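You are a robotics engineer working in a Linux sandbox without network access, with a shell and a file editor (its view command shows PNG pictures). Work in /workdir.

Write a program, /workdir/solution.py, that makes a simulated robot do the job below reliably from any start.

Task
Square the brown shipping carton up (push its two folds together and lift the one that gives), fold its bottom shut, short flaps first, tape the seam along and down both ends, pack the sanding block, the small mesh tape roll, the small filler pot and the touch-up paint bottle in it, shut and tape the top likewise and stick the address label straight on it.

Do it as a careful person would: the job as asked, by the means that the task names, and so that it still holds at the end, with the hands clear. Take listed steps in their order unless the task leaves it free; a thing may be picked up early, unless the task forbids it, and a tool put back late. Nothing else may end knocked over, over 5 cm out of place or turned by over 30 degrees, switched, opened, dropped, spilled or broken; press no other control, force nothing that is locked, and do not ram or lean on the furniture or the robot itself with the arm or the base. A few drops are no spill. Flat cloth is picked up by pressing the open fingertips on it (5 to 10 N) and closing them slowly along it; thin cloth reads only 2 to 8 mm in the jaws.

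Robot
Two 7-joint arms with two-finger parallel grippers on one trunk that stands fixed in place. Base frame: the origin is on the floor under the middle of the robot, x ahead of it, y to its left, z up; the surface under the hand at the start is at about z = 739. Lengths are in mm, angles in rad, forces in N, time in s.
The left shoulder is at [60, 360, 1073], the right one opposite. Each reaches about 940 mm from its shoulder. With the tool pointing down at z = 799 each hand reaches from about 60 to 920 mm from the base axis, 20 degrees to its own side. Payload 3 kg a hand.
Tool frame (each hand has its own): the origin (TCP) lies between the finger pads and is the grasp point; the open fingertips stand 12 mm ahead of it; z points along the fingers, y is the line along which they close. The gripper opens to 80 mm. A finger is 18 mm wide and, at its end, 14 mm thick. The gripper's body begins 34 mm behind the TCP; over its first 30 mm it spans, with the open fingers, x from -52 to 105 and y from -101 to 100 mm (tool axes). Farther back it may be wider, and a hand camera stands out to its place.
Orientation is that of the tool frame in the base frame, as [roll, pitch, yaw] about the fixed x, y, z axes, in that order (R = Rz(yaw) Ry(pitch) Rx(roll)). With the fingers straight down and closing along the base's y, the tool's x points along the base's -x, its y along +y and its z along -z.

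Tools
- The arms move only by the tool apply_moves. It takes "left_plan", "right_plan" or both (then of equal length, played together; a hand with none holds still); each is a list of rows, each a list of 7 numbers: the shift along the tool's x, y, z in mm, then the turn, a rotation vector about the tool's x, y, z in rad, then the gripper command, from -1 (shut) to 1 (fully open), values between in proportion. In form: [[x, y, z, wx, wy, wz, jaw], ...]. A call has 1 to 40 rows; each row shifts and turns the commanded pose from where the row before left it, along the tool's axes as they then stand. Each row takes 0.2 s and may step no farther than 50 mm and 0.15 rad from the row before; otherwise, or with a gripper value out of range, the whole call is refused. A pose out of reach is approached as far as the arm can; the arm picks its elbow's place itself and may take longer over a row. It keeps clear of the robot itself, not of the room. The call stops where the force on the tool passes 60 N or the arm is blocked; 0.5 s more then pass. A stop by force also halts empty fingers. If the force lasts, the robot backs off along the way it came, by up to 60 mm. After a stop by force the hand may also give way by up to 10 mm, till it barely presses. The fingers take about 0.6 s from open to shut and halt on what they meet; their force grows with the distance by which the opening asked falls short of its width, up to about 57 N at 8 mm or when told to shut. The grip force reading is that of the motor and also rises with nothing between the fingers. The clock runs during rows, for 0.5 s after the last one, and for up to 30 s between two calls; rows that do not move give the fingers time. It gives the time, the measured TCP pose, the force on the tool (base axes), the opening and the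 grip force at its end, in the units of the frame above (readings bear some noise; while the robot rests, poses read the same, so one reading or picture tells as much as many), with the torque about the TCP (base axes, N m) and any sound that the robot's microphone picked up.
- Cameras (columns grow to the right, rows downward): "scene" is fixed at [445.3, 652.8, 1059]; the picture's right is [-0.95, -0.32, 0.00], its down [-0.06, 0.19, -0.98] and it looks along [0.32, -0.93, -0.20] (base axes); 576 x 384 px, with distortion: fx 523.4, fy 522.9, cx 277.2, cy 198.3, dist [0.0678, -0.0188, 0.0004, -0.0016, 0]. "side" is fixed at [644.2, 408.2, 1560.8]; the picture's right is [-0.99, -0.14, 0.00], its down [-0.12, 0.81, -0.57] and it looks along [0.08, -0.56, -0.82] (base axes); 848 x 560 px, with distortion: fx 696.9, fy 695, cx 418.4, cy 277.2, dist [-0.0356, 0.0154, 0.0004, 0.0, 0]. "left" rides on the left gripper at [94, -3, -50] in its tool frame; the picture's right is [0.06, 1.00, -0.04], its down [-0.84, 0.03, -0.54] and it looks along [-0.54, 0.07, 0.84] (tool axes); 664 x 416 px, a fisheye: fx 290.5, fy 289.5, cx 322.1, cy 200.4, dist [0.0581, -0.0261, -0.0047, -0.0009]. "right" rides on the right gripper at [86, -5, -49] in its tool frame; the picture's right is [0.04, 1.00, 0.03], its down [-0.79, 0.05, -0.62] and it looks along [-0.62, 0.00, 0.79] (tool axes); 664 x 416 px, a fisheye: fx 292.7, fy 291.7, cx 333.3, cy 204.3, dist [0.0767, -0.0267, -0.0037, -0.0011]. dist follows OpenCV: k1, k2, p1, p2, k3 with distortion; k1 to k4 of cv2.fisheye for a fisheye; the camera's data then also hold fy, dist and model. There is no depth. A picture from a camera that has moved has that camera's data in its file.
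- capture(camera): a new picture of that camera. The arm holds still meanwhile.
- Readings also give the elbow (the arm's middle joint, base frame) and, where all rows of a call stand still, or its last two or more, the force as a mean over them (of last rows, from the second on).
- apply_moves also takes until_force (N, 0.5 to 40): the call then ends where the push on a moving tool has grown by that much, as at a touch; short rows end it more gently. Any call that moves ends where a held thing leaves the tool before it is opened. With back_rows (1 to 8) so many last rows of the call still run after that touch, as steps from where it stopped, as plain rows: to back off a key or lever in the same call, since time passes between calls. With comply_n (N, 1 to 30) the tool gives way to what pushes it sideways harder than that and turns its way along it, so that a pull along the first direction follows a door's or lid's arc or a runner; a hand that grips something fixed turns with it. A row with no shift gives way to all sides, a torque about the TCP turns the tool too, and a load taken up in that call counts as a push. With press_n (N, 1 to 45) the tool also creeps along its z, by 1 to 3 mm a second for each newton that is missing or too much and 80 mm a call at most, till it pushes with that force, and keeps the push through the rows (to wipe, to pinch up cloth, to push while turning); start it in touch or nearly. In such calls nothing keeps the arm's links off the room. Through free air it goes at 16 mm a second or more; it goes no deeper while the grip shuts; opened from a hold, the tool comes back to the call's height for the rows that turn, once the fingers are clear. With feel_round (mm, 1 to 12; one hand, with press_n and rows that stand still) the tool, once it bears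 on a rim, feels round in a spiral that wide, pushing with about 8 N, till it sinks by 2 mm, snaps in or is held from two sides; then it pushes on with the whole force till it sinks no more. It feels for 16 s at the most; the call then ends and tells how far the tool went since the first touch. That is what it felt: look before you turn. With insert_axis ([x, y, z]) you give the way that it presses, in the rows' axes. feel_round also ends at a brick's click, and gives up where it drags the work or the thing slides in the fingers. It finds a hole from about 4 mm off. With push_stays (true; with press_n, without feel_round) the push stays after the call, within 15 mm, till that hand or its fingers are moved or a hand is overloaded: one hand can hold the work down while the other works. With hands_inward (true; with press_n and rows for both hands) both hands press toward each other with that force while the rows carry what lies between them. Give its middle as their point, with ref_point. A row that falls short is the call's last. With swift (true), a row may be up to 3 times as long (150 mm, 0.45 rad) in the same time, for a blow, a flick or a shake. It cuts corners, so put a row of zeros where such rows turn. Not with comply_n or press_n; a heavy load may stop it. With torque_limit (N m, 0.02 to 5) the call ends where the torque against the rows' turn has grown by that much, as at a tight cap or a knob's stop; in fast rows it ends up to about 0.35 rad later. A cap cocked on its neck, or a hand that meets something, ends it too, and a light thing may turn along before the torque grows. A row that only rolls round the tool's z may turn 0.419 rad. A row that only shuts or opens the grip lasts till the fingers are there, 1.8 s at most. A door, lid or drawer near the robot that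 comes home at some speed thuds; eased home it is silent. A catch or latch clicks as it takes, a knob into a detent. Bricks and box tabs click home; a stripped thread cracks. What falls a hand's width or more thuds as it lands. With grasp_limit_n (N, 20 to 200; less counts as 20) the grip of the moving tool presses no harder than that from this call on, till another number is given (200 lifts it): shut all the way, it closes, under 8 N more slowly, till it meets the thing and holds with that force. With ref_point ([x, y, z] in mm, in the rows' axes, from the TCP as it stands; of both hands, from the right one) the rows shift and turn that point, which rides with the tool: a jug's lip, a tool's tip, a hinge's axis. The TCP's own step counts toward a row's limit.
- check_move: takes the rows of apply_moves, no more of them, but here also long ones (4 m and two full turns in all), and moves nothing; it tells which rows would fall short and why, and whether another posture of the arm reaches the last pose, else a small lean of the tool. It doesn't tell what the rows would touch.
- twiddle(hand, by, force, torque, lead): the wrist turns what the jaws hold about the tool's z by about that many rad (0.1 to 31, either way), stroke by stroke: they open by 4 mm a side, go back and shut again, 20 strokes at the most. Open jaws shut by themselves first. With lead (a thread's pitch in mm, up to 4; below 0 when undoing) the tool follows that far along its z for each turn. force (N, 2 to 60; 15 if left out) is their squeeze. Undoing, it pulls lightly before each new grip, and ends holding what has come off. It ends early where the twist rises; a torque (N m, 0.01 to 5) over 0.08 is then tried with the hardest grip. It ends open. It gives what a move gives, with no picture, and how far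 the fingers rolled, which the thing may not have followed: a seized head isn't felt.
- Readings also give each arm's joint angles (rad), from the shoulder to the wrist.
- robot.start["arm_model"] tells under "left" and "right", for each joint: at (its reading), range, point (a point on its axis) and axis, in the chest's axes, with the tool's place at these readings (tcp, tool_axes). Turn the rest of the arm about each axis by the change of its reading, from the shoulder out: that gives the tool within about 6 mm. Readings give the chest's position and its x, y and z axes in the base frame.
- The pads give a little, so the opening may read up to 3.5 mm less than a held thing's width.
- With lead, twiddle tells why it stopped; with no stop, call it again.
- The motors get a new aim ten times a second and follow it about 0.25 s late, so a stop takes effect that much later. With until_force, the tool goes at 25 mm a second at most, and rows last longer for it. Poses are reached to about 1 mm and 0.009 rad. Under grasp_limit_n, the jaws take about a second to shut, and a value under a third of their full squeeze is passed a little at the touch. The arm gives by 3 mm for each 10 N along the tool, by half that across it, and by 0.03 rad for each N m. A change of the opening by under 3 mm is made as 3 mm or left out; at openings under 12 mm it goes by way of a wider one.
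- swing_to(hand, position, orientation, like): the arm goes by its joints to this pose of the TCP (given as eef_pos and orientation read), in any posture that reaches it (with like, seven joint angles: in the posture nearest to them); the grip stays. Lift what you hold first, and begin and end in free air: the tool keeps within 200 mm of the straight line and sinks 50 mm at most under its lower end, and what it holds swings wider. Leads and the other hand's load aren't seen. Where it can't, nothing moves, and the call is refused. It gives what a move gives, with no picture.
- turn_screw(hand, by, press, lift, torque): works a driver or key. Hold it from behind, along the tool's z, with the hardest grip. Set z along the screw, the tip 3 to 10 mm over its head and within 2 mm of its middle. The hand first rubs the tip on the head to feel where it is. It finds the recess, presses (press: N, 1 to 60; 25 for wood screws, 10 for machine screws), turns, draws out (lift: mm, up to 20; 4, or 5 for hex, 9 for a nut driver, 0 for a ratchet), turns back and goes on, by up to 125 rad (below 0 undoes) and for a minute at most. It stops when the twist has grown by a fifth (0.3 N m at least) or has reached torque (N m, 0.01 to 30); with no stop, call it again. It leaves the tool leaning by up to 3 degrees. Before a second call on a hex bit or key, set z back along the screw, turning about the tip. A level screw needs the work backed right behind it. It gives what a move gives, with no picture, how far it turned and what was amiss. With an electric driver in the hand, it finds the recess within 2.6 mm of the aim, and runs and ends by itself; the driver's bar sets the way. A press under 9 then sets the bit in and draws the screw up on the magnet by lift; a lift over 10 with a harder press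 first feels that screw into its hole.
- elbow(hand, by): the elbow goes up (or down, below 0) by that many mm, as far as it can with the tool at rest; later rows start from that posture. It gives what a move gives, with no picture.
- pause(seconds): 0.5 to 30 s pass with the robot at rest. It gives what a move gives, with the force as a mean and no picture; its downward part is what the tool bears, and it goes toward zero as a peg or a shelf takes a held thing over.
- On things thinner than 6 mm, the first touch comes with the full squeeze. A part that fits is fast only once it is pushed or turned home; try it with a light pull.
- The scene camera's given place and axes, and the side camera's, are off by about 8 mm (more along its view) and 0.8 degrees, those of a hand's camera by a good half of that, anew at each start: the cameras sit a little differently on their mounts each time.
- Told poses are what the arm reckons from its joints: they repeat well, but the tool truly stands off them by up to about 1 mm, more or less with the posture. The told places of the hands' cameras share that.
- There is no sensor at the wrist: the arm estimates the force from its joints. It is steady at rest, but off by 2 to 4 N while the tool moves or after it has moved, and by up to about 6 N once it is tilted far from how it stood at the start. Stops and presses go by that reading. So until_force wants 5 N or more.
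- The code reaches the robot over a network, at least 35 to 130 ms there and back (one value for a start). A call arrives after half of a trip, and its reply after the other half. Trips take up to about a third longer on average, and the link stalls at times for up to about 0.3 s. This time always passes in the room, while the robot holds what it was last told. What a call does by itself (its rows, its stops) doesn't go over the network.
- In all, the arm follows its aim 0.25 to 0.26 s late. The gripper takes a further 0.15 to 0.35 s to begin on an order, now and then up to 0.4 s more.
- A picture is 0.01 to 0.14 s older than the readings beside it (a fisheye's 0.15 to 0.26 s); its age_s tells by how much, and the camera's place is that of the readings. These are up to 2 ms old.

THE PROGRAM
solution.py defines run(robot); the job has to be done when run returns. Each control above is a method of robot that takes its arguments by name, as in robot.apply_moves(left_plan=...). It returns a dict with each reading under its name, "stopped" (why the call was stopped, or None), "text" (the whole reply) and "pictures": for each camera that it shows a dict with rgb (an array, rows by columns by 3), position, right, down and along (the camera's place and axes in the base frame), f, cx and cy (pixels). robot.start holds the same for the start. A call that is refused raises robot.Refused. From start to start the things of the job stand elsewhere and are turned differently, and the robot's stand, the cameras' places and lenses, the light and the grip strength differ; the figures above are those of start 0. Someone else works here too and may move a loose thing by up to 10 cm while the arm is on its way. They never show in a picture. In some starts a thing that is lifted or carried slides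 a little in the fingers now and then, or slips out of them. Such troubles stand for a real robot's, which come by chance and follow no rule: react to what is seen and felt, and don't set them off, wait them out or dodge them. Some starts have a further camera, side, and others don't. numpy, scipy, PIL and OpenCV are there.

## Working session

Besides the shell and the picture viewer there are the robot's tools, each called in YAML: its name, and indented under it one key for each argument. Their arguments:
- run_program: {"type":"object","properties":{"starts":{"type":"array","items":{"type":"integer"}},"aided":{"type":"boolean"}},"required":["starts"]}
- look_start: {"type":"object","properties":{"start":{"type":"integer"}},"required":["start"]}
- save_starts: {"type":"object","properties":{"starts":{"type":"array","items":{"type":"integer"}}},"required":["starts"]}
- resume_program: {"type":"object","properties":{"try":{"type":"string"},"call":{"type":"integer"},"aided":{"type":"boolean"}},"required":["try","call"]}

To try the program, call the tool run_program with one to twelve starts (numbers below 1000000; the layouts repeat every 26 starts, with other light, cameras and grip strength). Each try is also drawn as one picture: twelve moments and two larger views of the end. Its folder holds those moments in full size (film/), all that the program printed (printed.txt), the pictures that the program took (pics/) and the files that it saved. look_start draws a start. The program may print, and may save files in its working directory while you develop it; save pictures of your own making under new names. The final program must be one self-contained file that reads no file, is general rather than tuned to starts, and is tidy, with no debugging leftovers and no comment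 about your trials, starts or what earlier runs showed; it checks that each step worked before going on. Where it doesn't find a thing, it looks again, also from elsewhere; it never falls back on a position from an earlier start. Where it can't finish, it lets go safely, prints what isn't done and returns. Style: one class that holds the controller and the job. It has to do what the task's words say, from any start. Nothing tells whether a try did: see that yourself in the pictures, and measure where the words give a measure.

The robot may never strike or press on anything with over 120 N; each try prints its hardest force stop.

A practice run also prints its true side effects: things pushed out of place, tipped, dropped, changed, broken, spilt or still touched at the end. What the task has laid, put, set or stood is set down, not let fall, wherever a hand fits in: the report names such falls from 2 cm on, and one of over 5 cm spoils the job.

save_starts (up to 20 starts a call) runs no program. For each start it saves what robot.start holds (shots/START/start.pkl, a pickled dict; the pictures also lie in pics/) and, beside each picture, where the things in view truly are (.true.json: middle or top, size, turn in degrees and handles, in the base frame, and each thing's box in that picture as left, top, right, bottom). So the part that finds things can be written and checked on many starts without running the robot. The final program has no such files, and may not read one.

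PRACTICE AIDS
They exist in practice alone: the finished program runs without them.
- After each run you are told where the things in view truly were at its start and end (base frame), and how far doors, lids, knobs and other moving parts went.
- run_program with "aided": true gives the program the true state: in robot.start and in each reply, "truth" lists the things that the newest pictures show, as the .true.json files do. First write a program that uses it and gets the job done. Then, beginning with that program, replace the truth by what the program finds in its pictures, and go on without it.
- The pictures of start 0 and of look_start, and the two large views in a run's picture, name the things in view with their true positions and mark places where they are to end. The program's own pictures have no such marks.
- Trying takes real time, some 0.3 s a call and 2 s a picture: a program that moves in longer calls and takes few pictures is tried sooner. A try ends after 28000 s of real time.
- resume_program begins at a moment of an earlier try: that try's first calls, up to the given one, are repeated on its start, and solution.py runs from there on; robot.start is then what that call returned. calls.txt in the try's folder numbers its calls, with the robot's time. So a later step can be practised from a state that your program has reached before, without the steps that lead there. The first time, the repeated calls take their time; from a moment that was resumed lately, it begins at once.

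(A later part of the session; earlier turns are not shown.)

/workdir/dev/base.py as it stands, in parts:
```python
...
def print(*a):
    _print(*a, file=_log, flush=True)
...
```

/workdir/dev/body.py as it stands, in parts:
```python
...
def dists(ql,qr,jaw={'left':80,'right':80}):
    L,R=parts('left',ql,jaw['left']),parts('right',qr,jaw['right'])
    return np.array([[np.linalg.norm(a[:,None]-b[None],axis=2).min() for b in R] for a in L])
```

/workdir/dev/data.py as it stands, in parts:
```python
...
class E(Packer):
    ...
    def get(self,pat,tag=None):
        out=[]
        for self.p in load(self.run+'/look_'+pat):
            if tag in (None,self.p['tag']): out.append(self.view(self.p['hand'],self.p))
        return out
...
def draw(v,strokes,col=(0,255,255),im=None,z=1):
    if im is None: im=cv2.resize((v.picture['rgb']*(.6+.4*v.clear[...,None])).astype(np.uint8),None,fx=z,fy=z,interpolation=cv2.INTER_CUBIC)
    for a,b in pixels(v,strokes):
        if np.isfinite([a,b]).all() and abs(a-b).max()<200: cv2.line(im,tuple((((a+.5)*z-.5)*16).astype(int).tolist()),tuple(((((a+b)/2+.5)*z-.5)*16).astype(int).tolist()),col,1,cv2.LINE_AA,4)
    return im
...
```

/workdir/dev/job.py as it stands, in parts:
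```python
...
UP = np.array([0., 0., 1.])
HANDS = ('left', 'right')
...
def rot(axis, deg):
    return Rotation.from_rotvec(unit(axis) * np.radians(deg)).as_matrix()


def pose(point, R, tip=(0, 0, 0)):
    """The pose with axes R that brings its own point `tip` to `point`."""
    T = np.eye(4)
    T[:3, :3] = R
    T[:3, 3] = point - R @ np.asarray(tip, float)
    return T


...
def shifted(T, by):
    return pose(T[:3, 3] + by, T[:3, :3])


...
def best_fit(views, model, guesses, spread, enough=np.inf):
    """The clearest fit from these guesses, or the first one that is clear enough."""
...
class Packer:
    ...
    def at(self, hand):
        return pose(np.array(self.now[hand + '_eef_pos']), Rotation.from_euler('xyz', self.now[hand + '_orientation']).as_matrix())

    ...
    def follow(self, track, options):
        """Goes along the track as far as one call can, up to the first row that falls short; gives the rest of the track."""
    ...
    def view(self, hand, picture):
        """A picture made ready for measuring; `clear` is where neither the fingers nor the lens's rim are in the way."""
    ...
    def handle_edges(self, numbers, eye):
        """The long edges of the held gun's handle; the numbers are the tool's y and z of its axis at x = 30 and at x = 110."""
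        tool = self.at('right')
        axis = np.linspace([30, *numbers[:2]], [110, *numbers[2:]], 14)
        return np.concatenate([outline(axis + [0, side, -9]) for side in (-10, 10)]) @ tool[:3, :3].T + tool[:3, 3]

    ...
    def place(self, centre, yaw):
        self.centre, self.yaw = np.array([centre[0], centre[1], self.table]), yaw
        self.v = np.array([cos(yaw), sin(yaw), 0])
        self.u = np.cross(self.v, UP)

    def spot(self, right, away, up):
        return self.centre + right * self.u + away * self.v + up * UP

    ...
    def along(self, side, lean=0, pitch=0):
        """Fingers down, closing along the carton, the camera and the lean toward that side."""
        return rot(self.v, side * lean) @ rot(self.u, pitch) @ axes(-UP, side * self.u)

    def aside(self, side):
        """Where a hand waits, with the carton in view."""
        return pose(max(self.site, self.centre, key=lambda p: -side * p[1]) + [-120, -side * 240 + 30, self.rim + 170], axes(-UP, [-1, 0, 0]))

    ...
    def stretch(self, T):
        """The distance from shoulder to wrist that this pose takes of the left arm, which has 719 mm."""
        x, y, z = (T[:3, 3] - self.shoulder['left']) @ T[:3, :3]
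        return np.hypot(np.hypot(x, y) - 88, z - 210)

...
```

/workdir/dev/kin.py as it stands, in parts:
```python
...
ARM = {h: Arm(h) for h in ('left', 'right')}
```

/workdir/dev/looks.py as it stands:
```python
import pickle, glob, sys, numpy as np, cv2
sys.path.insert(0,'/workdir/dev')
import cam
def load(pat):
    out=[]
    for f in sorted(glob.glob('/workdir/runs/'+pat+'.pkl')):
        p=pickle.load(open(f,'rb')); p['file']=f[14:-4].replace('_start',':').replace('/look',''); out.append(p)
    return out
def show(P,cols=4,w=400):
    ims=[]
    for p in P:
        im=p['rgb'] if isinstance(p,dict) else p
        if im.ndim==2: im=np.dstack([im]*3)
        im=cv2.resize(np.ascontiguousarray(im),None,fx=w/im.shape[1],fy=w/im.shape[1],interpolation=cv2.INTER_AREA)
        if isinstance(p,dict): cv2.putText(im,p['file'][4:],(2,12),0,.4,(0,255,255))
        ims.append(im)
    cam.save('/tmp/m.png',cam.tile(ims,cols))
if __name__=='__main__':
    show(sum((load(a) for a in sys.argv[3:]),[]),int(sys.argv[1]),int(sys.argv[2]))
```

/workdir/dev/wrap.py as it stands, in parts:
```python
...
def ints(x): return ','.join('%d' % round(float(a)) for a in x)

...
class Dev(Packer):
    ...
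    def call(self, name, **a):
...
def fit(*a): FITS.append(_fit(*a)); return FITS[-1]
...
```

run_program:
  starts: [13,16]
  aided: true

```text
start 13: the program ran to its end; ended at 807 s after 680 calls; force stops 0; side effects: owner label is still touched; owner carton back top is still touched; picture: runs/077_start13/film.png
truly, at the start (base frame, mm): brown shipping carton middle [703.0, -83.0, 740.0], turned -79.0 degrees; sanding block middle [781.0, 278.0, 758.0], turned 83.0 degrees; brown shipping carton inside top [659.0, -91.0, 827.0], turned -79.0 degrees; small mesh tape roll middle [796.0, 168.0, 767.0], turned -168.0 degrees; small filler pot middle [611.0, 196.0, 769.0], turned -165.0 degrees; touch-up paint bottle middle [645.0, 255.0, 774.0], turned 85.0 degrees; address label middle [934.0, -241.0, 814.0], turned -89.0 degrees; brown shipping carton back bottom flap middle [643.0, -268.0, 750.0], turned to 0.0 degrees (shut 90.0, open 0.0); brown shipping carton right bottom flap middle [654.0, -301.0, 743.0], turned to -0.0 degrees (shut 90.0, open 0.0); brown shipping carton back wall middle [736.0, -250.0, 750.0], turned to 178.0 degrees (shut 90.0, open 0.0); brown shipping carton front bottom flap middle [611.0, -101.0, 740.0], turned to 0.0 degrees (shut 90.0, open 0.0); brown shipping carton left bottom flap middle [608.0, -66.0, 747.0], turned to 0.0 degrees (shut 90.0, open 0.0); brown shipping carton left wall middle [696.0, -48.0, 747.0], turned to 2.0 degrees (shut 90.0, open 0.0); brown shipping carton back top flap middle [828.0, -232.0, 750.0], turned to 0.0 degrees (shut 90.0, open 0.0); red tape gun middle [767.0, -425.0, 767.0], turned -16.0 degrees; brown shipping carton front top flap middle [795.0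, -65.0, 740.0], turned to 0.0 degrees (shut 90.0, open 0.0)
truly, at the end (base frame, mm): brown shipping carton middle [654.0, -3.0, 791.0], turned -12.0 degrees; sanding block middle [646.0, -55.0, 806.0], turned 168.0 degrees; brown shipping carton inside top [636.0, -88.0, 746.0], turned -12.0 degrees; small mesh tape roll middle [578.0, -110.0, 768.0], turned 154.0 degrees; small filler pot middle [646.0, -54.0, 767.0], turned -25.0 degrees; touch-up paint bottle middle [657.0, -128.0, 774.0], turned 66.0 degrees; address label middle [635.0, -129.0, 859.0], turned -102.0 degrees; brown shipping carton back top flap middle [633.0, -132.0, 841.0], turned to 90.3 degrees (shut 90.0, open 0.0); brown shipping carton left top flap middle [563.0, -70.0, 838.0], turned to 90.0 degrees (shut 90.0, open 0.0); brown shipping carton front top flap middle [645.0, -45.0, 841.0], turned to 90.2 degrees (shut 90.0, open 0.0); brown shipping carton back wall middle [624.0, -174.0, 791.0], turned to 92.3 degrees (shut 90.0, open 0.0); brown shipping carton right wall middle [758.0, -114.0, 791.0], turned to 87.7 degrees (shut 90.0, open 0.0); brown shipping carton left wall middle [520.0, -63.0, 791.0], turned to 87.7 degrees (shut 90.0, open 0.0); brown shipping carton back bottom flap middle [633.0, -132.0, 740.0], turned to 90.0 degrees (shut 90.0, open 0.0); brown shipping carton front bottom flap middle [645.0, -45.0, 740.0], turned to 90.0 degrees (shut 90.0, open 0.0); brown shipping carton left bottom flap middle [563.0, -70.0, 744.0], turned to 89.7 degrees (shut 90.0, open 0.0)
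truly, parts that move: brown shipping carton back bottom flap turns from 90 (shut) to 0 (open) degrees: 0 at the start, 0 to 90.3 on the way, 90 at the end; brown shipping carton right bottom flap turns from 90 (shut) to 0 (open) degrees: -0 at the start, -0 to 93.3 on the way, 89.7 at the end; brown shipping carton back wall turns from 90 (shut) to 0 (open) degrees: 178 at the start, 89.4 to 178 on the way, 92.3 at the end; brown shipping carton front bottom flap turns from 90 (shut) to 0 (open) degrees: 0 at the start, -3.6 to 90.3 on the way, 90 at the end; brown shipping carton left bottom flap turns from 90 (shut) to 0 (open) degrees: 0 at the start, 0 to 97.3 on the way, 89.7 at the end; brown shipping carton left wall turns from 90 (shut) to 0 (open) degrees: 2 at the start, 2 to 90.6 on the way, 87.7 at the end; brown shipping carton back top flap turns from 90 (shut) to 0 (open) degrees: 0 at the start, -0.1 to 90.3 on the way, 90.3 at the end; brown shipping carton front top flap turns from 90 (shut) to 0 (open) degrees: 0 at the start, 0 to 90.3 on the way, 90.2 at the end
Trying again: the tape gun has moved in the fingers.
Trying again: a pose is out of reach.
CRASH label

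start 16: the program ran to its end; ended at 725 s after 583 calls; force stops 0; side effects: owner label is still touched; owner carton back top is still touched; picture: runs/077_start16/film.png
truly, at the start (base frame, mm): brown shipping carton middle [743.0, 10.0, 742.0], turned -110.0 degrees; sanding block middle [780.0, 343.0, 758.0], turned -92.0 degrees; brown shipping carton inside top [701.0, 25.0, 828.0], turned -110.0 degrees; small mesh tape roll middle [607.0, 277.0, 770.0], turned 98.0 degrees; small filler pot middle [737.0, 245.0, 770.0], turned 93.0 degrees; touch-up paint bottle middle [637.0, 363.0, 777.0], turned -168.0 degrees; address label middle [893.0, -174.0, 815.0], turned -81.0 degrees; brown shipping carton back wall middle [686.0, -150.0, 751.0], turned to 178.0 degrees (shut 90.0, open 0.0); brown shipping carton back bottom flap middle [597.0, -118.0, 751.0], turned to 0.0 degrees (shut 90.0, open 0.0); brown shipping carton right wall middle [674.0, -183.0, 745.0], turned to 2.0 degrees (shut 90.0, open 0.0); brown shipping carton right bottom flap middle [589.0, -153.0, 745.0], turned to -0.0 degrees (shut 90.0, open 0.0); brown shipping carton back top flap middle [774.0, -182.0, 751.0], turned to 0.0 degrees (shut 90.0, open 0.0); brown shipping carton right top flap middle [759.0, -213.0, 745.0], turned to -0.0 degrees (shut 90.0, open 0.0); touch-up goods board middle [703.0, 314.0, 745.0], turned 82.0 degrees; red tape gun middle [731.0, -381.0, 769.0], turned -8.0 degrees; brown shipping carton front bottom flap middle [655.0, 42.0, 742.0], turned to 0.0 degrees (shut 90.0, open 0.0)
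truly, at the end (base frame, mm): brown shipping carton middle [645.0, 48.0, 792.0], turned -13.0 degrees; sanding block middle [633.0, -3.0, 810.0], turned -12.0 degrees; brown shipping carton inside top [626.0, -37.0, 748.0], turned -13.0 degrees; small mesh tape roll middle [561.0, -58.0, 771.0], turned 63.0 degrees; small filler pot middle [637.0, -2.0, 768.0], turned -128.0 degrees; touch-up paint bottle middle [647.0, -73.0, 777.0], turned 153.0 degrees; address label middle [623.0, -81.0, 861.0], turned -103.0 degrees; brown shipping carton right top flap middle [705.0, -57.0, 839.0], turned to 90.0 degrees (shut 90.0, open 0.0); brown shipping carton back top flap middle [622.0, -81.0, 843.0], turned to 90.3 degrees (shut 90.0, open 0.0); brown shipping carton left top flap middle [552.0, -19.0, 839.0], turned to 90.0 degrees (shut 90.0, open 0.0); brown shipping carton front top flap middle [635.0, 6.0, 843.0], turned to 90.2 degrees (shut 90.0, open 0.0); brown shipping carton back wall middle [612.0, -123.0, 792.0], turned to 92.1 degrees (shut 90.0, open 0.0); brown shipping carton right wall middle [747.0, -65.0, 792.0], turned to 87.9 degrees (shut 90.0, open 0.0); brown shipping carton left wall middle [510.0, -11.0, 792.0], turned to 87.9 degrees (shut 90.0, open 0.0); brown shipping carton back bottom flap middle [622.0, -81.0, 742.0], turned to 90.0 degrees (shut 90.0, open 0.0); brown shipping carton front bottom flap middle [635.0, 6.0, 742.0], turned to 90.0 degrees (shut 90.0, open 0.0)
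truly, parts that move: brown shipping carton back wall turns from 90 (shut) to 0 (open) degrees: 178 at the start, 88.8 to 178 on the way, 92.1 at the end; brown shipping carton back bottom flap turns from 90 (shut) to 0 (open) degrees: 0 at the start, -0.2 to 90.3 on the way, 90 at the end; brown shipping carton right wall turns from 90 (shut) to 0 (open) degrees: 2 at the start, 2 to 91.2 on the way, 87.9 at the end; brown shipping carton right bottom flap turns from 90 (shut) to 0 (open) degrees: -0 at the start, -0 to 92.1 on the way, 89.7 at the end; brown shipping carton back top flap turns from 90 (shut) to 0 (open) degrees: 0 at the start, 0 to 90.3 on the way, 90.3 at the end; brown shipping carton right top flap turns from 90 (shut) to 0 (open) degrees: -0 at the start, -0 to 90.5 on the way, 90 at the end; brown shipping carton front bottom flap turns from 90 (shut) to 0 (open) degrees: 0 at the start, -4.2 to 90.3 on the way, 90 at the end; brown shipping carton left bottom flap turns from 90 (shut) to 0 (open) degrees: 0 at the start, 0 to 94.7 on the way, 89.7 at the end
Trying again: a pose is out of reach.
CRASH label
```

```bash
cd /workdir && cp dev/job.py solution.py; for s in 13 16; do sed -n '/== label/,$p' runs/077_start$s/log.txt | awk '!(/ODD short/ && seen[substr($0,1,60)]++)' | cut -c1-260; done; grep -E "ODD|STOP|LET GO" runs/077_start1[36]/log.txt | grep -v label | cut -c1-200; python3 -c "
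import sys; sys.path.insert(0,'dev'); import kin; print(kin.ARM['right'].lim)"
```

```text
== label t=735
597 ready:587 L 0,1,1 R -3,-1,1 | c=-3,-2,53 y0 th88   
598 swing L -1,1,2 R -3,0,1 | c=-3,-2,53 y0 th88   
599 swing L -1,1,1 R -2,-1,1 | c=-3,-2,53 y0 th88   
  see carton label ('left', 'right') c=-2,-1,53 y0 th88 q0.79
604 take_label:1028 L 1,0,0 R -3,0,0 | c=-2,-1,53 y0 th88   
608 take_label:1028 L 1,1,2 R -3,0,-1 | c=-2,-1,53 y0 th88   
  see find label [-0.7 -1.5  0.3] q1.50 s0.34
612 take_label:1031 L 0,0,-1 R -2,-1,1 | c=-2,-1,53 y0 th88   
  see confirm label [-0.1 -3.7  0.7] q1.17 
616 slide:640 L -2,1,0 R -2,0,2 | c=-2,-1,53 y0 th88   
618 slide:641 L -1,1,1 R -3,0,0 | c=-2,-1,53 y0 th88   
620 slide:642 L -1,1,0 R -1,-2,6 | c=-2,-1,53 y0 th88   
622 bear:382 L -1,1,0 R 1,-4,11 | c=-2,-1,53 y0 th88   
624 slide:644 L -1,1,1 R -2,-1,0 | c=-31,-15,53 y0 th88 pot -66,-15,29 t0 bottle 5,11,36 t7 roll 3,-70,30 t0 block -65,-15,68 t0   
626 slide:645 L 0,0,0 R -1,-1,0 | c=-31,-15,53 y0 th88   
628 ready:587 L -1,0,0 R -2,-1,0 | c=-1,0,53 y0 th88   
629 swing L -1,0,2 R -1,-2,0 | c=-1,0,53 y0 th88   
  see carton take_label ('left', 'right') c=-1,0,53 y0 th88 q0.75
634 take_label:1042 L 0,0,0 R -2,-1,1 | c=-1,0,53 y0 th88   
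  see confirm label [2.7 3.1 0.7] q1.09 
638 take_label:1044 L 0,0,0 R -2,0,0 | c=-1,0,53 y0 th88 label 86,322,84 t0 y13   
640 take_label:1045 L 0,1,0 R -2,0,0 | c=-1,0,53 y0 th88 label 84,326,90 t3 y14   
642 take_label:1046 L 0,0,1 R -3,-1,1 | c=-1,0,53 y0 th88 label 95,284,195 t54 y14   
644 lay_label:1058 L 0,0,1 R -1,0,0 | c=-1,0,53 y0 th88 label 40,20,201 t62 y0   
646 lay_label:1059 L 0,0,1 R -2,-2,0 | c=-1,0,53 y0 th88 label 40,22,162 t59 y0   
648 lay_label:1060 L -1,0,0 R -2,0,1 | c=-1,0,53 y0 th88 label 40,7,125 t13 y0   
650 lay_label:1061 L -2,-4,12 R -2,2,1 | c=-1,-1,53 y0 th88   
652 lay_label:1063 L -2,-3,13 R -1,-1,2 | c=-1,-1,53 y0 th88 label 40,4,122 t17 y0   
  ODD short label:1016 lay_label:1064 right : row 2, 3, 4, 5, 6, 7, 8, 9, 10, 11 (row 2: the arm would meet the other arm; short by 7.0 mm and 0.0 
  ODD short label:1016 lay_label:1064 right : row 1, 2, 3, 4, 5, 6, 7, 8, 9 (row 1: the arm would meet the other arm; short by 13.0 mm and 0.0 rad;
  ODD short label:1016 lay_label:1064 right : row 1, 2, 3 (row 1: the arm would meet the other arm; short by 49.0 mm and 0.0 rad; another posture o
  ODD short label:1016 lay_label:1064 right : row 1, 2 (row 1: the arm would meet the other arm; short by 49.0 mm and 0.0 rad; another posture of t
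  ODD short label:1016 lay_label:1064 right : row 1 (row 1: the arm would meet the other arm; short by 49.0 mm and 0.0 rad; no clear posture reache
680 STOP lay_label:1064 L -2,-3,13 R -2,1,2 | c=-1,-1,53 y0 th88   
LET GO a pose is out of reach
y", line 1141, in go
    s = super().go(left, right, **k)
  File "solution.py", line 337, in go
    check(far < 40, 'a pose is out of reach')
  File "solution.py", line 40, in check
    raise RuntimeError(complaint)
RuntimeError: a pose is out of reach

During handling of the above exception, another exception occurred:

Traceback (most recent call last):
  File "solution.py", line 1224, in run
    d.insist(step) if s.rstrip('2') in ('take_folds', 'seal', 'label') else step()
  File "solution.py", line 273, in insist
    self.let_go()
  File "solution.py", line 1210, in let_go
    if self.setbacks > 6 or self.step == "label": raise KeyError('too many setbacks')
KeyError: 'too many setbacks'

== label t=645
497 ready:587 L -2,0,0 R 0,-2,-2 | c=-1,0,52 y0 th88   
498 swing L -2,0,0 R 1,-2,-1 | c=-1,0,52 y0 th88   
499 swing L -1,0,0 R -2,-1,0 | c=-1,0,52 y0 th88   
  see carton label ('left', 'right') c=0,0,52 y0 th88 q0.78
504 take_label:1028 L -2,-1,0 R 1,-2,-1 | c=0,0,52 y0 th88   
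508 take_label:1028 L 0,3,-2 R 0,-1,-2 | c=0,0,52 y0 th88   
  see find label [-2.4 -1.   0.4] q1.39 s0.39
512 take_label:1031 L -2,1,0 R 1,-2,-1 | c=0,0,52 y0 th88   
  see confirm label [-1.4 -0.1 -0.1] q1.33 
516 slide:640 L -1,0,-1 R 2,-1,0 | c=0,0,52 y0 th88   
518 slide:641 L 0,-1,-2 R 0,-1,0 | c=0,0,52 y0 th88   
520 slide:642 L 0,-1,-2 R 0,-2,4 | c=0,0,52 y0 th88   
522 bear:382 L 0,-1,-2 R 2,-5,10 | c=0,0,52 y0 th88   
524 bear:382 L 0,-1,-2 R 3,-6,12 | c=0,0,52 y0 th88   
526 slide:644 L 0,-1,-2 R -1,-2,-2 | c=-70,-34,52 y0 th88 pot -107,-34,28 t0 bottle -40,-9,37 t7 roll -35,-96,31 t0 block -105,-38,70 t11   
528 slide:645 L -2,0,1 R -1,-1,0 | c=-70,-34,52 y0 th88   
530 ready:587 L -2,0,0 R -1,-1,-1 | c=0,1,52 y0 th88   
  see carton take_label ('left', 'right') c=0,0,52 y0 th88 q0.86
535 take_label:1042 L -2,0,0 R 2,-1,-1 | c=0,0,52 y0 th88   
  see confirm label [-1.5 -0.8  0. ] q1.32 
539 take_label:1044 L -1,2,-1 R 0,0,0 | c=0,0,52 y0 th88 label 74,289,83 t0 y21   
541 take_label:1045 L -1,2,-1 R 0,-2,-1 | c=0,0,52 y0 th88 label 72,293,89 t2 y21   
543 take_label:1046 L -2,0,-1 R 0,-2,-1 | c=0,0,52 y0 th88 label 88,253,194 t54 y21   
545 lay_label:1058 L -1,0,0 R 0,-2,-2 | c=0,0,52 y0 th88 label 45,21,199 t63 y0   
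547 lay_label:1059 L -2,1,-2 R -2,0,0 | c=0,0,52 y0 th88 label 43,22,161 t59 y0   
549 lay_label:1060 L -1,0,-2 R -1,-2,-2 | c=0,0,52 y0 th88 label 44,7,124 t13 y0   
551 lay_label:1061 L -2,-4,10 R 1,-2,-3 | c=0,0,52 y0 th88   
553 lay_label:1063 L -2,-4,10 R 0,-3,-3 | c=0,0,52 y0 th88 label 43,4,121 t18 y0   
  ODD short label:1016 lay_label:1064 right : row 1, 2, 3, 4, 5, 6, 7, 8, 9, 10, 11 (row 1: the arm would meet the other arm; short by 5.0 mm and 0
  ODD short label:1016 lay_label:1064 right : row 1, 2, 3 (row 1: the arm would meet the other arm; short by 49.0 mm and 0.0 rad; another posture o
  ODD short label:1016 lay_label:1064 right : row 1, 2 (row 1: the arm would meet the other arm; short by 49.0 mm and 0.0 rad; another posture of t
  ODD short label:1016 lay_label:1064 right : row 1 (row 1: the arm would meet the other arm; short by 49.0 mm and 0.0 rad; no clear posture reache
583 STOP lay_label:1064 L -2,-3,10 R 1,-3,-2 | c=0,0,52 y0 th88   
LET GO a pose is out of reach
y", line 1141, in go
    s = super().go(left, right, **k)
  File "solution.py", line 337, in go
    check(far < 40, 'a pose is out of reach')
  File "solution.py", line 40, in check
    raise RuntimeError(complaint)
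RuntimeError: a pose is out of reach

During handling of the above exception, another exception occurred:

Traceback (most recent call last):
  File "solution.py", line 1224, in run
    d.insist(step) if s.rstrip('2') in ('take_folds', 'seal', 'label') else step()
  File "solution.py", line 273, in insist
    self.let_go()
  File "solution.py", line 1210, in let_go
    if self.setbacks > 6 or self.step == "label": raise KeyError('too many setbacks')
KeyError: 'too many setbacks'

runs/077_start13/log.txt:LET GO the tape gun has moved in the fingers
runs/077_start13/log.txt:LET GO a pose is out of reach
runs/077_start16/log.txt:LET GO a pose is out of reach
[[-2.86  2.86]
 [-1.73  1.73]
 [-2.86  2.86]
 [ 0.1   3.04]
 [-2.86  2.86]
 [-0.58  3.12]
 [-3.65  2.08]]
```

```bash
cd /workdir && cat dev/body.py; grep -n -B12 -A14 "LET GO the tape gun" runs/077_start13/log.txt | cut -c1-220; ls runs/077_start13 | tr '\n' ' ' | cut -c1-600
```

```text
import numpy as np
from kin import *
def seg(a,b,n=8): return a+(b-a)*np.linspace(0,1,n)[:,None]
NAMES=['upper','elbow','fore','wrist','l6','l7','palm','cam','fing']
def parts(h,q,gap=80):
    T,P,A=ARM[h].fk(np.array(q)); R=T[:3,:3]; t=T[:3,3]; f=lambda *x:t+R@np.array(x,float)
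    return [seg(P[0],P[2]),seg(P[3]-50*A[3],P[3]+50*A[3],4),seg(P[4]+384*A[4]*np.sign(A[4]@(P[3]-P[4])),P[4],14),seg(P[4]-20*A[5],P[4]+80*A[5],4),seg(P[4],f(0,0,-207),4),seg(f(0,0,-235),f(0,0,-115),6),
      seg(f(0,-72,-62),f(0,72,-62),8),seg(f(90,0,-55),f(40,0,-110),5),np.r_[seg(f(0,gap/2+7,3),f(0,gap/2+15,-30),3),seg(f(0,-gap/2-7,3),f(0,-gap/2-15,-30),3)]]
def dists(ql,qr,jaw={'left':80,'right':80}):
    L,R=parts('left',ql,jaw['left']),parts('right',qr,jaw['right'])
    return np.array([[np.linalg.norm(a[:,None]-b[None],axis=2).min() for b in R] for a in L])
106-185 fold_long:796 L -1,-1,11 R 0,-1,-1 | c=3,-2,137 y0 th88   
107-187 fold_long:797 L -3,-3,11 R 1,0,7 | c=0,-3,137 y0 th88 b:90,90,90,90   
108-189 fold_long:799 L 0,1,1 R -1,0,0 | c=0,-3,137 y0 th88 b:89,89,52,45   
109-== seal t=231
110-191 fetch_gun:832 L 0,1,0 R 0,0,0 | c=0,-3,137 y0 th88   
111-  see find tape gun [ 0.8 -2.1  0.7] q0.99 s0.28
112-195 fetch_gun:839 L -1,0,0 R 0,-2,1 | c=0,-3,137 y0 th88   
113-  see confirm tape gun [ 2.7 -3.   0.7] q0.82 
114-199 fetch_gun:841 L 0,0,0 R -1,-1,0 | c=0,-3,137 y0 th88   
115-201 fetch_gun:842 L 0,0,0 R -1,0,1 | c=0,-3,137 y0 th88   
116-203 fetch_gun:843 L 0,0,0 R -1,0,0 | c=0,-3,137 y0 th88  gripr 22/51  
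117-207 fetch_gun:846 L 0,0,0 R -1,0,-4 | c=0,-3,137 y0 th88 gun -30,17,1 roller 344,210,172  gripr 22/51  
118:LET GO the tape gun has moved in the fingers
119-211 let_go:282 L -1,0,0 R -2,1,-3 | c=0,-3,137 y0 th88 gun -30,17,1 roller 464,211,227   
120-213 return_gun:852 L 0,0,0 R -1,-1,-3 | c=0,-3,137 y0 th88 gun -30,17,1 roller 324,330,35   
121-215 return_gun:854 L 1,0,-1 R 0,0,0 | c=0,-3,137 y0 th88   
122-217 return_gun:855 L 0,0,-1 R 0,0,0 | c=0,-3,137 y0 th88   
123-219 return_gun:856 L 0,-1,2 R -1,-1,1 | c=0,-3,137 y0 th88   
124-221 let_go:285 L 0,-1,2 R -1,-1,1 | c=0,-3,137 y0 th88   
125-223 let_go:288 L 1,1,0 R -1,-1,0 | c=0,-3,137 y0 th88   
126-225 fetch_gun:832 L -1,0,0 R 0,0,1 | c=0,-3,137 y0 th88   
127-229 fetch_gun:836 L 1,0,0 R -1,-1,-2 | c=0,-3,137 y0 th88   
128-233 fetch_gun:836 L 1,0,0 R -1,-1,1 | c=0,-3,137 y0 th88   
129-  see find tape gun [ 0.7 -2.8  0.3] q1.09 s0.45
130-237 fetch_gun:839 L -1,0,0 R 0,-1,-1 | c=0,-3,137 y0 th88   
131-  see confirm tape gun [ 3.  -2.8  0.5] q0.81 
132-241 fetch_gun:841 L 0,0,1 R -1,0,-1 | c=0,-3,137 y0 th88   
after_brace.pkl after_fold.pkl after_fold2.pkl after_pack.pkl after_seal.pkl after_seal2.pkl after_square.pkl after_stand.pkl after_steer.pkl after_take_folds.pkl after_turn_over.pkl calls.txt film film.png log.txt look_005_take_folds_left.pkl look_005_take_folds_right.pkl look_010_take_folds_left.pkl look_010_take_folds_right.pkl look_015_take_folds_left.pkl look_015_take_folds_right.pkl look_020_take_folds_left.pkl look_020_take_folds_right.pkl look_037_take_folds_left.pkl look_037_take_folds_right.pkl look_042_take_folds_left.pkl look_042_take_folds_right.pkl look_047_take_folds_left.pkl lo
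```

```bash
cd /workdir && cat dev/data.py | head -60; grep -n "gun -" runs/077_start13/log.txt | cut -c1-120 | head -8; ls runs/077_start13/look_2[0-6]*
```

```text
import sys, os; sys.path.insert(0,'/workdir/dev')
from looks import *
from job import *
np.set_printoptions(precision=1,suppress=True,linewidth=200)
class E(Packer):
    def __init__(self, run):
        self.run=run; f='/workdir/runs/%s/mount.npy'%run
        st=pickle.load(open(sorted(glob.glob('/workdir/runs/%s/look_*'%run))[-1],'rb'))['state']
        self.mount=st.get('mount') or dict(zip(HANDS,np.load(f))); self.table=st['table']; self.goods=dict.fromkeys(SIZES)
    def at(self,h): return self.p['tool']
    def gap(self,h): return self.p['gap']
    def get(self,pat,tag=None):
        out=[]
        for self.p in load(self.run+'/look_'+pat):
            if tag in (None,self.p['tag']): out.append(self.view(self.p['hand'],self.p))
        return out
RUNS=['060_start27','060_start29','060_start31','060_start33','060_start34','060_start37','058_start38']
def draw(v,strokes,col=(0,255,255),im=None,z=1):
    if im is None: im=cv2.resize((v.picture['rgb']*(.6+.4*v.clear[...,None])).astype(np.uint8),None,fx=z,fy=z,interpolation=cv2.INTER_CUBIC)
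    for a,b in pixels(v,strokes):
        if np.isfinite([a,b]).all() and abs(a-b).max()<200: cv2.line(im,tuple((((a+.5)*z-.5)*16).astype(int).tolist()),tuple(((((a+b)/2+.5)*z-.5)*16).astype(int).tolist()),col,1,cv2.LINE_AA,4)
    return im
def wrap(a,m=360): return (a+m/2)%m-m/2
117:207 fetch_gun:846 L 0,0,0 R -1,0,-4 | c=0,-3,137 y0 th88 gun -30,17,1 roller 344,210,172  gripr 22/51  
119:211 let_go:282 L -1,0,0 R -2,1,-3 | c=0,-3,137 y0 th88 gun -30,17,1 roller 464,211,227   
120:213 return_gun:852 L 0,0,0 R -1,-1,-3 | c=0,-3,137 y0 th88 gun -30,17,1 roller 324,330,35   
135:249 fetch_gun:846 L 0,1,0 R -1,0,-4 | c=0,-3,137 y0 th88 gun -30,17,1 roller 344,211,173  gripr 22/51  
136:253 fetch_gun:849 L 0,0,0 R -3,0,-6 | c=0,-3,137 y0 th88 gun -29,17,1 roller 219,121,281  gripr 22/50  
137:255 shut:862 L 1,1,1 R -3,0,-5 | c=0,-3,137 y0 th88 gun -30,17,0 roller 220,121,280   
139:259 shut:864 L 1,0,0 R -2,0,-5 | c=-3,-2,137 y0 th88 gun -30,17,0 roller 216,122,280   
140:261 shut:866 L -1,0,2 R -2,0,-5 | c=-3,-2,137 y0 th88 gun -29,18,0 roller 216,122,281   
runs/077_start13/look_205_seal_right.pkl
runs/077_start13/look_209_seal_right.pkl
runs/077_start13/look_227_seal_right.pkl
runs/077_start13/look_231_seal_right.pkl
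runs/077_start13/look_235_seal_right.pkl
runs/077_start13/look_239_seal_right.pkl
runs/077_start13/look_247_seal_right.pkl
runs/077_start13/look_251_seal_right.pkl
runs/077_start13/look_257_seal_left.pkl
```

```bash
cd /workdir && cat > /tmp/s.py <<'E'
import sys; sys.path.insert(0,'dev')
from data import *
e=E('077_start13'); ims=[]
for n in (205,209,247,251):
    v=e.get('%d_*'%n)
    for z in (-5,7,19):
        print(n, z, *fit(v,e.handle_edges,[0,z,0,z],[5,9,6,12]))
    b=best_fit(v, e.handle_edges, [[0, z, 0, z] for z in (-5, 7, 19)], [5, 9, 6, 12])[0]
    ims.append(draw(v[0],e.handle_edges(b,None)))
cv2.imwrite('/tmp/m.png',np.vstack([np.hstack(ims[:2]),np.hstack(ims[2:])])[...,::-1])
E
python3 /tmp/s.py
```

```text
205 -5 [-2.5 -8.3 -3.1 -6.9] 0.5354570009618816
205 7 [-0.5  2.9 -2.   0.5] 0.5427799515422835
205 19 [ 2.7 20.9  1.3 19.2] 0.45355082318932977
209 -5 [-3.3 -6.  -3.  -6.8] 0.9293504796928626
209 7 [ 0.  12.2 -0.3  9.7] 0.5732942861358638
209 19 [ 0.7 16.9  1.6 18.9] 0.5441320250739576
247 -5 [-2.7 -6.9 -3.7 -7.6] 0.6151620650707298
247 7 [ 0.2  9.3 -0.1 14.1] 0.5505881710442534
247 19 [ 2.1 20.3  0.1 14.5] 0.47431274941004364
251 -5 [-3.1 -6.4 -3.  -7.2] 0.9641949033112236
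251 7 [-0.5  7.4  0.4 11.2] 0.5149824840969838
251 19 [ 1.3 17.5  1.4 16.7] 0.5892855499338019
```

View /tmp/m.png

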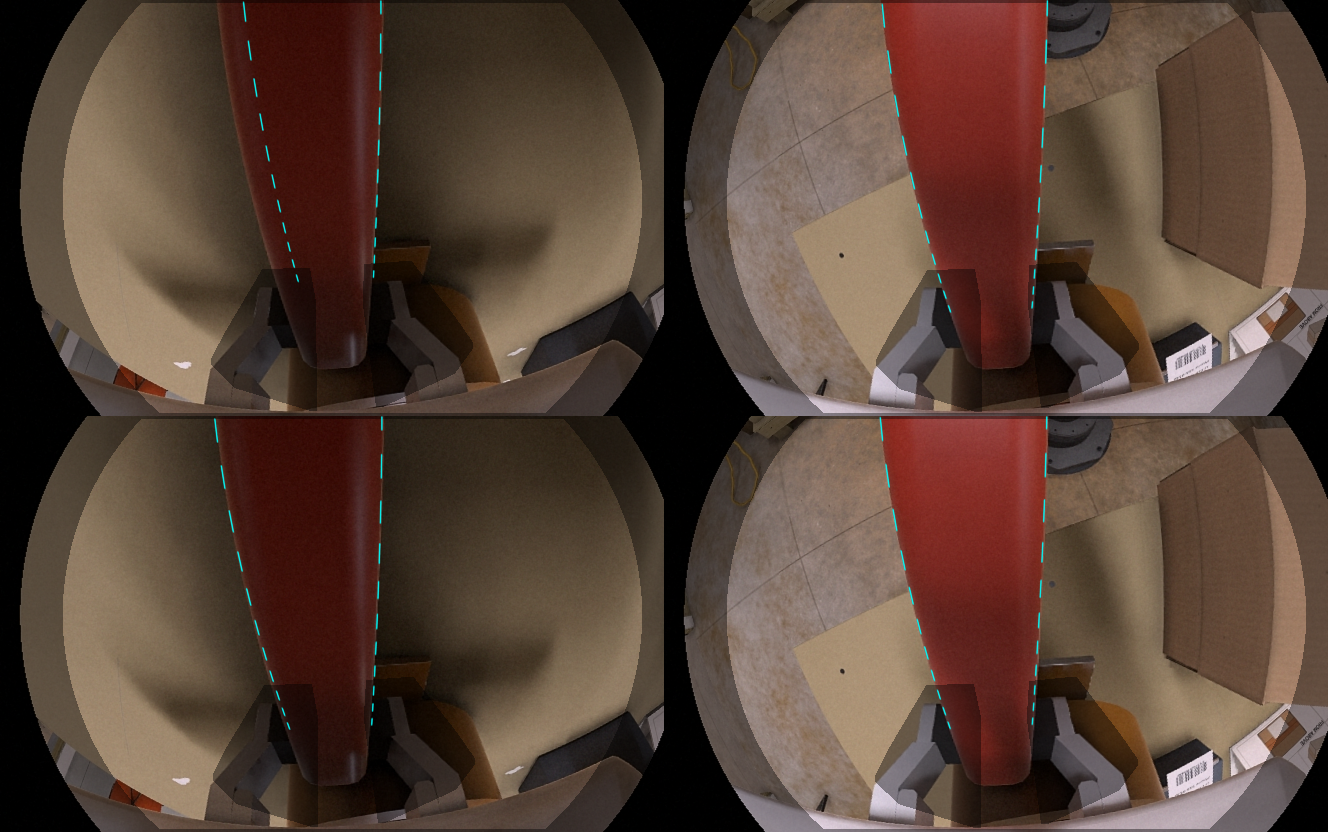

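```bash
cd /workdir && cat > /tmp/s.py <<'E'
import sys; sys.path.insert(0,'dev')
from data import *
for run in sorted(os.path.basename(d) for d in glob.glob('runs/07[1237]_*')):
    if not glob.glob('runs/%s/look_*seal*'%run): continue
    e=E(run); out=[]
    for p in load(run+'/look_*seal*right*'):
        if p['tag'] in ('fetch_gun','check_seat','shut') and 15<p['gap']<28:
            e.p=p; v=[e.view('right',p)]
            b,q=best_fit(v, e.handle_edges, [[0, z, 0, z] for z in (-5, 7, 19)], [5, 9, 6, 12])
            out.append('%s%.0f,%.0f/%.2f'%('*'*int(p['tool'][2,3]<e.table+60),b[1],b[3],q))
    print(run[:3],run[9:],' '.join(out))
E
python3 /tmp/s.py
```

```text
071 12 *-5,-5/0.77 -5,-5/0.90 -5,-5/0.90 *-7,-6/0.59 -5,-6/0.83 -5,-6/0.82
071 31 *-6,-6/0.83 -6,-6/0.92 -6,-6/0.88 *-7,-7/0.79 -7,-7/0.83 -7,-7/0.83
071 33 *-5,-4/0.67 -4,-5/0.81 -4,-5/0.83 *-5,-3/0.64 -4,-4/0.78 -4,-4/0.78
072 52 *-6,-4/0.62 -5,-4/0.81 -5,-4/0.81 *-7,-5/0.63 -6,-6/0.71 -7,-6/0.71
072 54 *-6,-6/0.66 -6,-6/0.78 -6,-6/0.76 *-7,-7/0.71 -7,-6/0.70 -7,-6/0.69
072 55 *-7,-5/0.80 -6,-5/0.97 -6,-5/0.97 *-6,-5/0.77 -6,-6/0.82 -6,-6/0.83
072 56 *-7,-4/0.78 -4,-5/0.96 -4,-5/0.96 *-8,-6/0.73 -6,-7/0.80 -6,-6/0.79
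072 58 *-6,-5/0.53 -5,-5/0.77 -5,-5/0.79 *-7,-6/0.66 -7,-5/0.71 -6,-6/0.73
072 60 *-6,-4/0.78 -5,-5/0.79 -5,-5/0.77 *-7,-5/0.77 -5,-5/0.81 -5,-5/0.81
072 61 *-6,-5/0.81 -6,-5/0.91 -6,-5/0.91 *-4,-4/0.94 -4,-4/0.92 -4,-4/0.93 *-4,-3/0.83 -3,-3/0.89 -3,-3/0.89 *-3,-4/0.80 -4,-3/0.90 -3,-3/0.91 *-5,-5/0.71 -5,-4/0.89 -5,-5/0.89
072 62 *-6,-6/0.71 -7,-3/0.73 -7,-3/0.72
073 53 *-5,-2/0.93 -4,-3/1.00 -4,-3/0.99 *-7,-4/0.92 -6,-5/0.86 -6,-5/0.85
073 54 *-7,-7/0.68 -7,-7/0.77 -7,-7/0.79 *-7,-6/0.68 -6,-6/0.74 -6,-6/0.75
073 57 *-7,-7/0.85 -7,-6/0.96 -7,-6/0.96 *-8,-7/0.85 -7,-7/0.82 -7,-7/0.82
073 59 *-7,-6/0.70 -6,-7/0.83 -6,-7/0.85 *-8,-6/0.81 -6,-6/0.84 -6,-6/0.84
073 61 *-5,-4/0.75 -5,-4/0.90 -4,-4/0.86 *-6,-5/0.76 -5,-5/0.84 -5,-5/0.85
073 62 *-6,-6/0.70 -8,-3/0.76 -8,-3/0.76 *-8,-8/0.73 23,31/0.88 24,30/0.88
077 13 *3,1/0.54 -6,-7/0.93 *-7,-8/0.62 -6,-7/0.96 -7,-8/0.97 -7,-8/0.97 *-9,-7/0.74 -6,-8/0.94 -7,-8/0.93 -7,-8/0.89
077 16 *-7,-6/0.93 -4,-6/0.86 -7,-4/0.87 -7,-4/0.87 *-7,-6/0.88 -5,-6/0.84 -7,-4/0.77 -7,-4/0.77
```

```bash
cd /workdir && cat > /tmp/a.py <<'E'
import sys, glob, pickle; sys.path.insert(0,'dev')
import numpy as np
from job import *
import kin, body
RAD=np.array([60,60,48,55,50,48,34,20,10])
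np.set_printoptions(precision=1, suppress=True, linewidth=200)
def cloud(T,jaw):
    parts = [(x, s * (jaw / 2 + y), z) for x in (-10, 0, 10) for s in (-1, 1) for y, z in ((0, 12), (14, 12), (21, -6), (26, -20))]
    parts += [(s * x, y, z) for s in (-1, 1) for y in range(-100, 101, 5) for x, z in ((0,-34),(21, -34),(27,-45), (32, -55),(32,-65),(32,-75),(32,-85), (32, -100))]
    parts += [(x, y, z) for x in (-52,-37, 75, 108) for y in (-16,0, 16) for z in (-43,-55,-70, -85)]
    return np.array(parts) @ T[:3, :3].T + T[:3, 3]
QR=np.array([.014, -0.269, 0.042, 2.508, 0.014, 0.902, 0.045]); QL=np.array([0.262, -0.204, 0.101, 2.337, 0.024, 1.007, 0.347])
def state(pat):
    d = pickle.load(open(glob.glob('runs/%s/after_seal2.pkl'%pat)[0],'rb')); p = Packer.__new__(Packer); p.__dict__.update(d); return p
def clear(ql,qr):
    D=body.dists(ql,qr,{'left':0,'right':14})-RAD[:,None]-RAD[None]; k=np.argsort(D.ravel())[:2]
    return ' '.join('%s-%s %d'%(body.NAMES[i//9],body.NAMES[i%9],D.flat[i]) for i in k)
if __name__=='__main__':
  for pat,c in (('077_start13',(636,-88,-12)),('077_start16',(626,-37,-13)),('073_start61',None),('073_start59',None),('073_start57',None)):
    p=state(pat)
    if c: p.place(c,c[2])
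    print(pat,p.centre,p.yaw)
    layer=lambda a,up: pose(p.spot(44, a + 8, p.rim + up), p.along(1, 0, 40), (0, 0, 12))
    qs = kin.ARM['right'].follow([p.aside(1), pose(p.spot(44,200,250), p.along(1,0,45)), layer(-3,130), layer(-37,24),layer(-54,34),layer(-90,70)], QR)[-3:]
    T = pose(p.spot(19, 46, p.rim), rot(UP, -33) @ p.along(-1, 25,16), (9, 0, 12))
    ql = kin.ARM['left'].follow([p.aside(-1), shifted(T, 60*UP-110*p.u), T], QL)[-1]
    print('  L',ql[0],'stretch %.0f'%p.stretch(T))
    for q in qs: print('  R',q[0],clear(ql[0],q[0]))
E
python3 /tmp/a.py
```

```text
077_start13 [636.  -88.  738.4] -12
  L [ 0.3  0.9  0.3  1.3  0.3  0.7 -2. ] stretch 650
  R [ 0.4  0.3  0.   2.2 -1.6  0.4  0.6] l7-palm 20 palm-palm 32
  R [ 0.4  0.3  0.   2.3 -1.6  0.4  0.6] l7-palm 32 palm-fing 41
  R [ 0.5  0.1  0.   2.4 -1.5  0.4  0.5] wrist-palm 32 l6-palm 52
077_start16 [626.  -37.  740.1] -13
  L [ 0.3  0.8  0.3  1.5  0.5  0.7 -2.2] stretch 617
  R [ 0.5  0.4  0.1  2.2 -1.5  0.5  0.5] l7-palm 20 palm-palm 32
  R [ 0.5  0.3  0.1  2.2 -1.5  0.5  0.5] l7-palm 32 wrist-palm 35
  R [ 0.5  0.2  0.1  2.3 -1.4  0.5  0.5] wrist-palm 22 l6-palm 41
073_start61 [ 644.3 -129.5  731.4] -12.230685875285417
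  L [ 0.4  1.1  0.4  1.1  0.2  0.8 -1.9] stretch 680
  R [ 0.4  0.3 -0.   2.2 -1.8  0.3  0.6] l7-palm 20 palm-palm 32
  R [ 0.4  0.3 -0.   2.3 -1.7  0.3  0.6] l7-palm 32 palm-fing 41
  R [ 0.4  0.1 -0.   2.4 -1.6  0.4  0.5] wrist-palm 39 l6-palm 60
073_start59 [ 644.9 -120.   739.2] -11.209168585017323
  L [ 0.4  1.   0.4  1.2  0.2  0.8 -1.9] stretch 673
  R [ 0.4  0.3 -0.   2.2 -1.7  0.3  0.6] l7-palm 20 palm-palm 32
  R [ 0.4  0.3 -0.   2.3 -1.7  0.3  0.6] l7-palm 32 palm-fing 41
  R [ 0.4  0.1  0.   2.4 -1.6  0.4  0.5] wrist-palm 39 l6-palm 60
073_start57 [ 646.5 -126.3  733.2] -10.903051355853677
  L [ 0.4  1.1  0.4  1.1  0.2  0.8 -1.9] stretch 678
  R [ 0.4  0.3 -0.   2.2 -1.8  0.3  0.6] l7-palm 20 palm-palm 32
  R [ 0.4  0.3 -0.   2.3 -1.8  0.3  0.6] l7-palm 32 palm-fing 41
  R [ 0.4  0.1 -0.   2.4 -1.6  0.4  0.5] wrist-palm 40 l6-palm 61
```

```bash
cd /workdir && cat > dev/extra.py <<'E'

    def probe(self):
        self.place((626, -37), -13)
        self.aim = {h: self.at(h) for h in HANDS}; self.jaw = {'left': 0, 'right': 0}
        def layer(away, up, right=0, roll=0):
            return pose(self.spot(44 + right, away + 8, self.rim + up), self.along(1, roll, 40), (0, 0, 12))
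        def holder(up):
            return pose(self.spot(19, 46, self.rim + up), rot(UP, -33) @ self.along(-1, 25, 16), (9, 0, 12))
        def ok(L, R):
            plans = {}
            for h, way in zip(HANDS, (L, R)):
                way = [self.aim[h]] + way
                plans[h + '_plan'] = [np.r_[s[:3, 3], Rotation.from_matrix(s[:3, :3]).as_rotvec(), -1].tolist() for s in (np.linalg.inv(a) @ b for a, b in zip(way, way[1:]))]
            t = self.robot.check_move(**plans)['text']
            return 'every row' in t, t
        def margins(tag):
            out = []
            for du, dv in ((-90, -30), (0, 0), (70, 35), (110, 50)):
                d = du * self.u + dv * self.v; o = []
                for back in ([], [layer(-54, 34), layer(-74, 40), layer(-90, 70)], [layer(-54, 32, 5, 6), layer(-74, 36, 15, 14)]):
                    R = [shifted(T, d) for T in [layer(-37, 24)] * 3 + back]
                    for m in range(-30, 51, 10):
                        L = [shifted(holder(60), d - 110 * self.u)] + [shifted(T, d + m * self.u) for T in [holder(35), holder(-1)] + [holder(-1)] * len(back)]
                        good, t = ok(L, R)
                        if not good: break
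                    o.append('%d%s' % (m - 10, '' if 'other arm' in t or good else 'r'))
                out.append('/'.join(o))
            print(tag, np.array(self.now['left_joint angles']), ints(self.now['left_elbow']), out)
        margins('as is')
        for k in range(3):
            r = self.call('elbow', hand='left', by=-30)
            margins('elbow')
        raise RuntimeError('end')
E
python3 - <<'E'
import re
s=open('/workdir/mk.py').read()
print(s.count('PRE'))
E
PRE=probe ./mk.py 77:16 label label
```

```text
1
resume 077_start16 call 495
```

resume_program:
  try: "077_start16"
  call: 549
  aided: true

```text
start 16: the program ran to its end; ended at 753 s after 350 calls; force stops 0; side effects: owner label is still touched; picture: runs/078_start16/film.png
truly, at the start (base frame, mm): brown shipping carton middle [743.0, 10.0, 742.0], turned -110.0 degrees; sanding block middle [780.0, 343.0, 758.0], turned -92.0 degrees; brown shipping carton inside top [701.0, 25.0, 828.0], turned -110.0 degrees; small mesh tape roll middle [607.0, 277.0, 770.0], turned 98.0 degrees; small filler pot middle [737.0, 245.0, 770.0], turned 93.0 degrees; touch-up paint bottle middle [637.0, 363.0, 777.0], turned -168.0 degrees; address label middle [893.0, -174.0, 815.0], turned -81.0 degrees; brown shipping carton back wall middle [686.0, -150.0, 751.0], turned to 178.0 degrees (shut 90.0, open 0.0); brown shipping carton back bottom flap middle [597.0, -118.0, 751.0], turned to 0.0 degrees (shut 90.0, open 0.0); brown shipping carton right wall middle [674.0, -183.0, 745.0], turned to 2.0 degrees (shut 90.0, open 0.0); brown shipping carton right bottom flap middle [589.0, -153.0, 745.0], turned to -0.0 degrees (shut 90.0, open 0.0); brown shipping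 carton back top flap middle [774.0, -182.0, 751.0], turned to 0.0 degrees (shut 90.0, open 0.0); brown shipping carton right top flap middle [759.0, -213.0, 745.0], turned to -0.0 degrees (shut 90.0, open 0.0); touch-up goods board middle [703.0, 314.0, 745.0], turned 82.0 degrees; red tape gun middle [731.0, -381.0, 769.0], turned -8.0 degrees; brown shipping carton front bottom flap middle [655.0, 42.0, 742.0], turned to 0.0 degrees (shut 90.0, open 0.0)
truly, at the end (base frame, mm): brown shipping carton middle [645.0, 48.0, 792.0], turned -13.0 degrees; sanding block middle [632.0, -2.0, 810.0], turned -12.0 degrees; brown shipping carton inside top [626.0, -37.0, 748.0], turned -13.0 degrees; small mesh tape roll middle [561.0, -58.0, 771.0], turned 63.0 degrees; small filler pot middle [637.0, -2.0, 768.0], turned -128.0 degrees; touch-up paint bottle middle [647.0, -73.0, 777.0], turned 153.0 degrees; address label middle [626.0, -81.0, 864.0], turned -104.0 degrees; brown shipping carton back top flap middle [622.0, -81.0, 843.0], turned to 90.1 degrees (shut 90.0, open 0.0); brown shipping carton left top flap middle [552.0, -18.0, 839.0], turned to 89.8 degrees (shut 90.0, open 0.0); brown shipping carton front top flap middle [635.0, 6.0, 843.0], turned to 90.1 degrees (shut 90.0, open 0.0); brown shipping carton back wall middle [612.0, -123.0, 792.0], turned to 92.1 degrees (shut 90.0, open 0.0); brown shipping carton right top flap middle [705.0, -57.0, 839.0], turned to 89.8 degrees (shut 90.0, open 0.0); brown shipping carton left wall middle [510.0, -10.0, 792.0], turned to 87.9 degrees (shut 90.0, open 0.0); brown shipping carton back bottom flap middle [622.0, -81.0, 742.0], turned to 89.9 degrees (shut 90.0, open 0.0); brown shipping carton left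 bottom flap middle [552.0, -19.0, 745.0], turned to 89.7 degrees (shut 90.0, open 0.0); brown shipping carton front bottom flap middle [635.0, 6.0, 742.0], turned to 89.9 degrees (shut 90.0, open 0.0)
truly, parts that move: brown shipping carton back wall turns from 90 (shut) to 0 (open) degrees: 178 at the start, 88.8 to 178 on the way, 92.1 at the end; brown shipping carton back bottom flap turns from 90 (shut) to 0 (open) degrees: 0 at the start, -0.2 to 90.3 on the way, 89.9 at the end; brown shipping carton right wall turns from 90 (shut) to 0 (open) degrees: 2 at the start, 2 to 91.2 on the way, 87.9 at the end; brown shipping carton right bottom flap turns from 90 (shut) to 0 (open) degrees: -0 at the start, -0 to 92.1 on the way, 89.7 at the end; brown shipping carton back top flap turns from 90 (shut) to 0 (open) degrees: 0 at the start, 0 to 90.3 on the way, 90.1 at the end; brown shipping carton right top flap turns from 90 (shut) to 0 (open) degrees: -0 at the start, -0 to 90.5 on the way, 89.8 at the end; brown shipping carton front bottom flap turns from 90 (shut) to 0 (open) degrees: 0 at the start, -4.2 to 90.3 on the way, 89.9 at the end; brown shipping carton left bottom flap turns from 90 (shut) to 0 (open) degrees: 0 at the start, 0 to 94.7 on the way, 89.7 at the end
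as is [-0.1  0.7  0.6  1.6  0.2  0.8 -2.1] 320,339,1269 ['40/-10/40', '40/-20/40', '30/-10/30', '20/-10/20']
elbow [-0.3  0.9  0.9  1.6 -0.2  0.8 -1.9] 338,390,1241 ['40/-10/40', '40/0/40', '30/0/30', '20/0/20']
elbow [-0.4  1.   1.   1.6 -0.4  0.8 -1.7] 349,418,1214 ['40/0/40', '40/10/40', '30/10/30', '20/10/20']
elbow [-0.5  1.1  1.2  1.6 -0.6  0.9 -1.6] 357,441,1183 ['40/10/40', '40/20/40', '30/20/30', '20/10/20']
TROUBLE probe end
```

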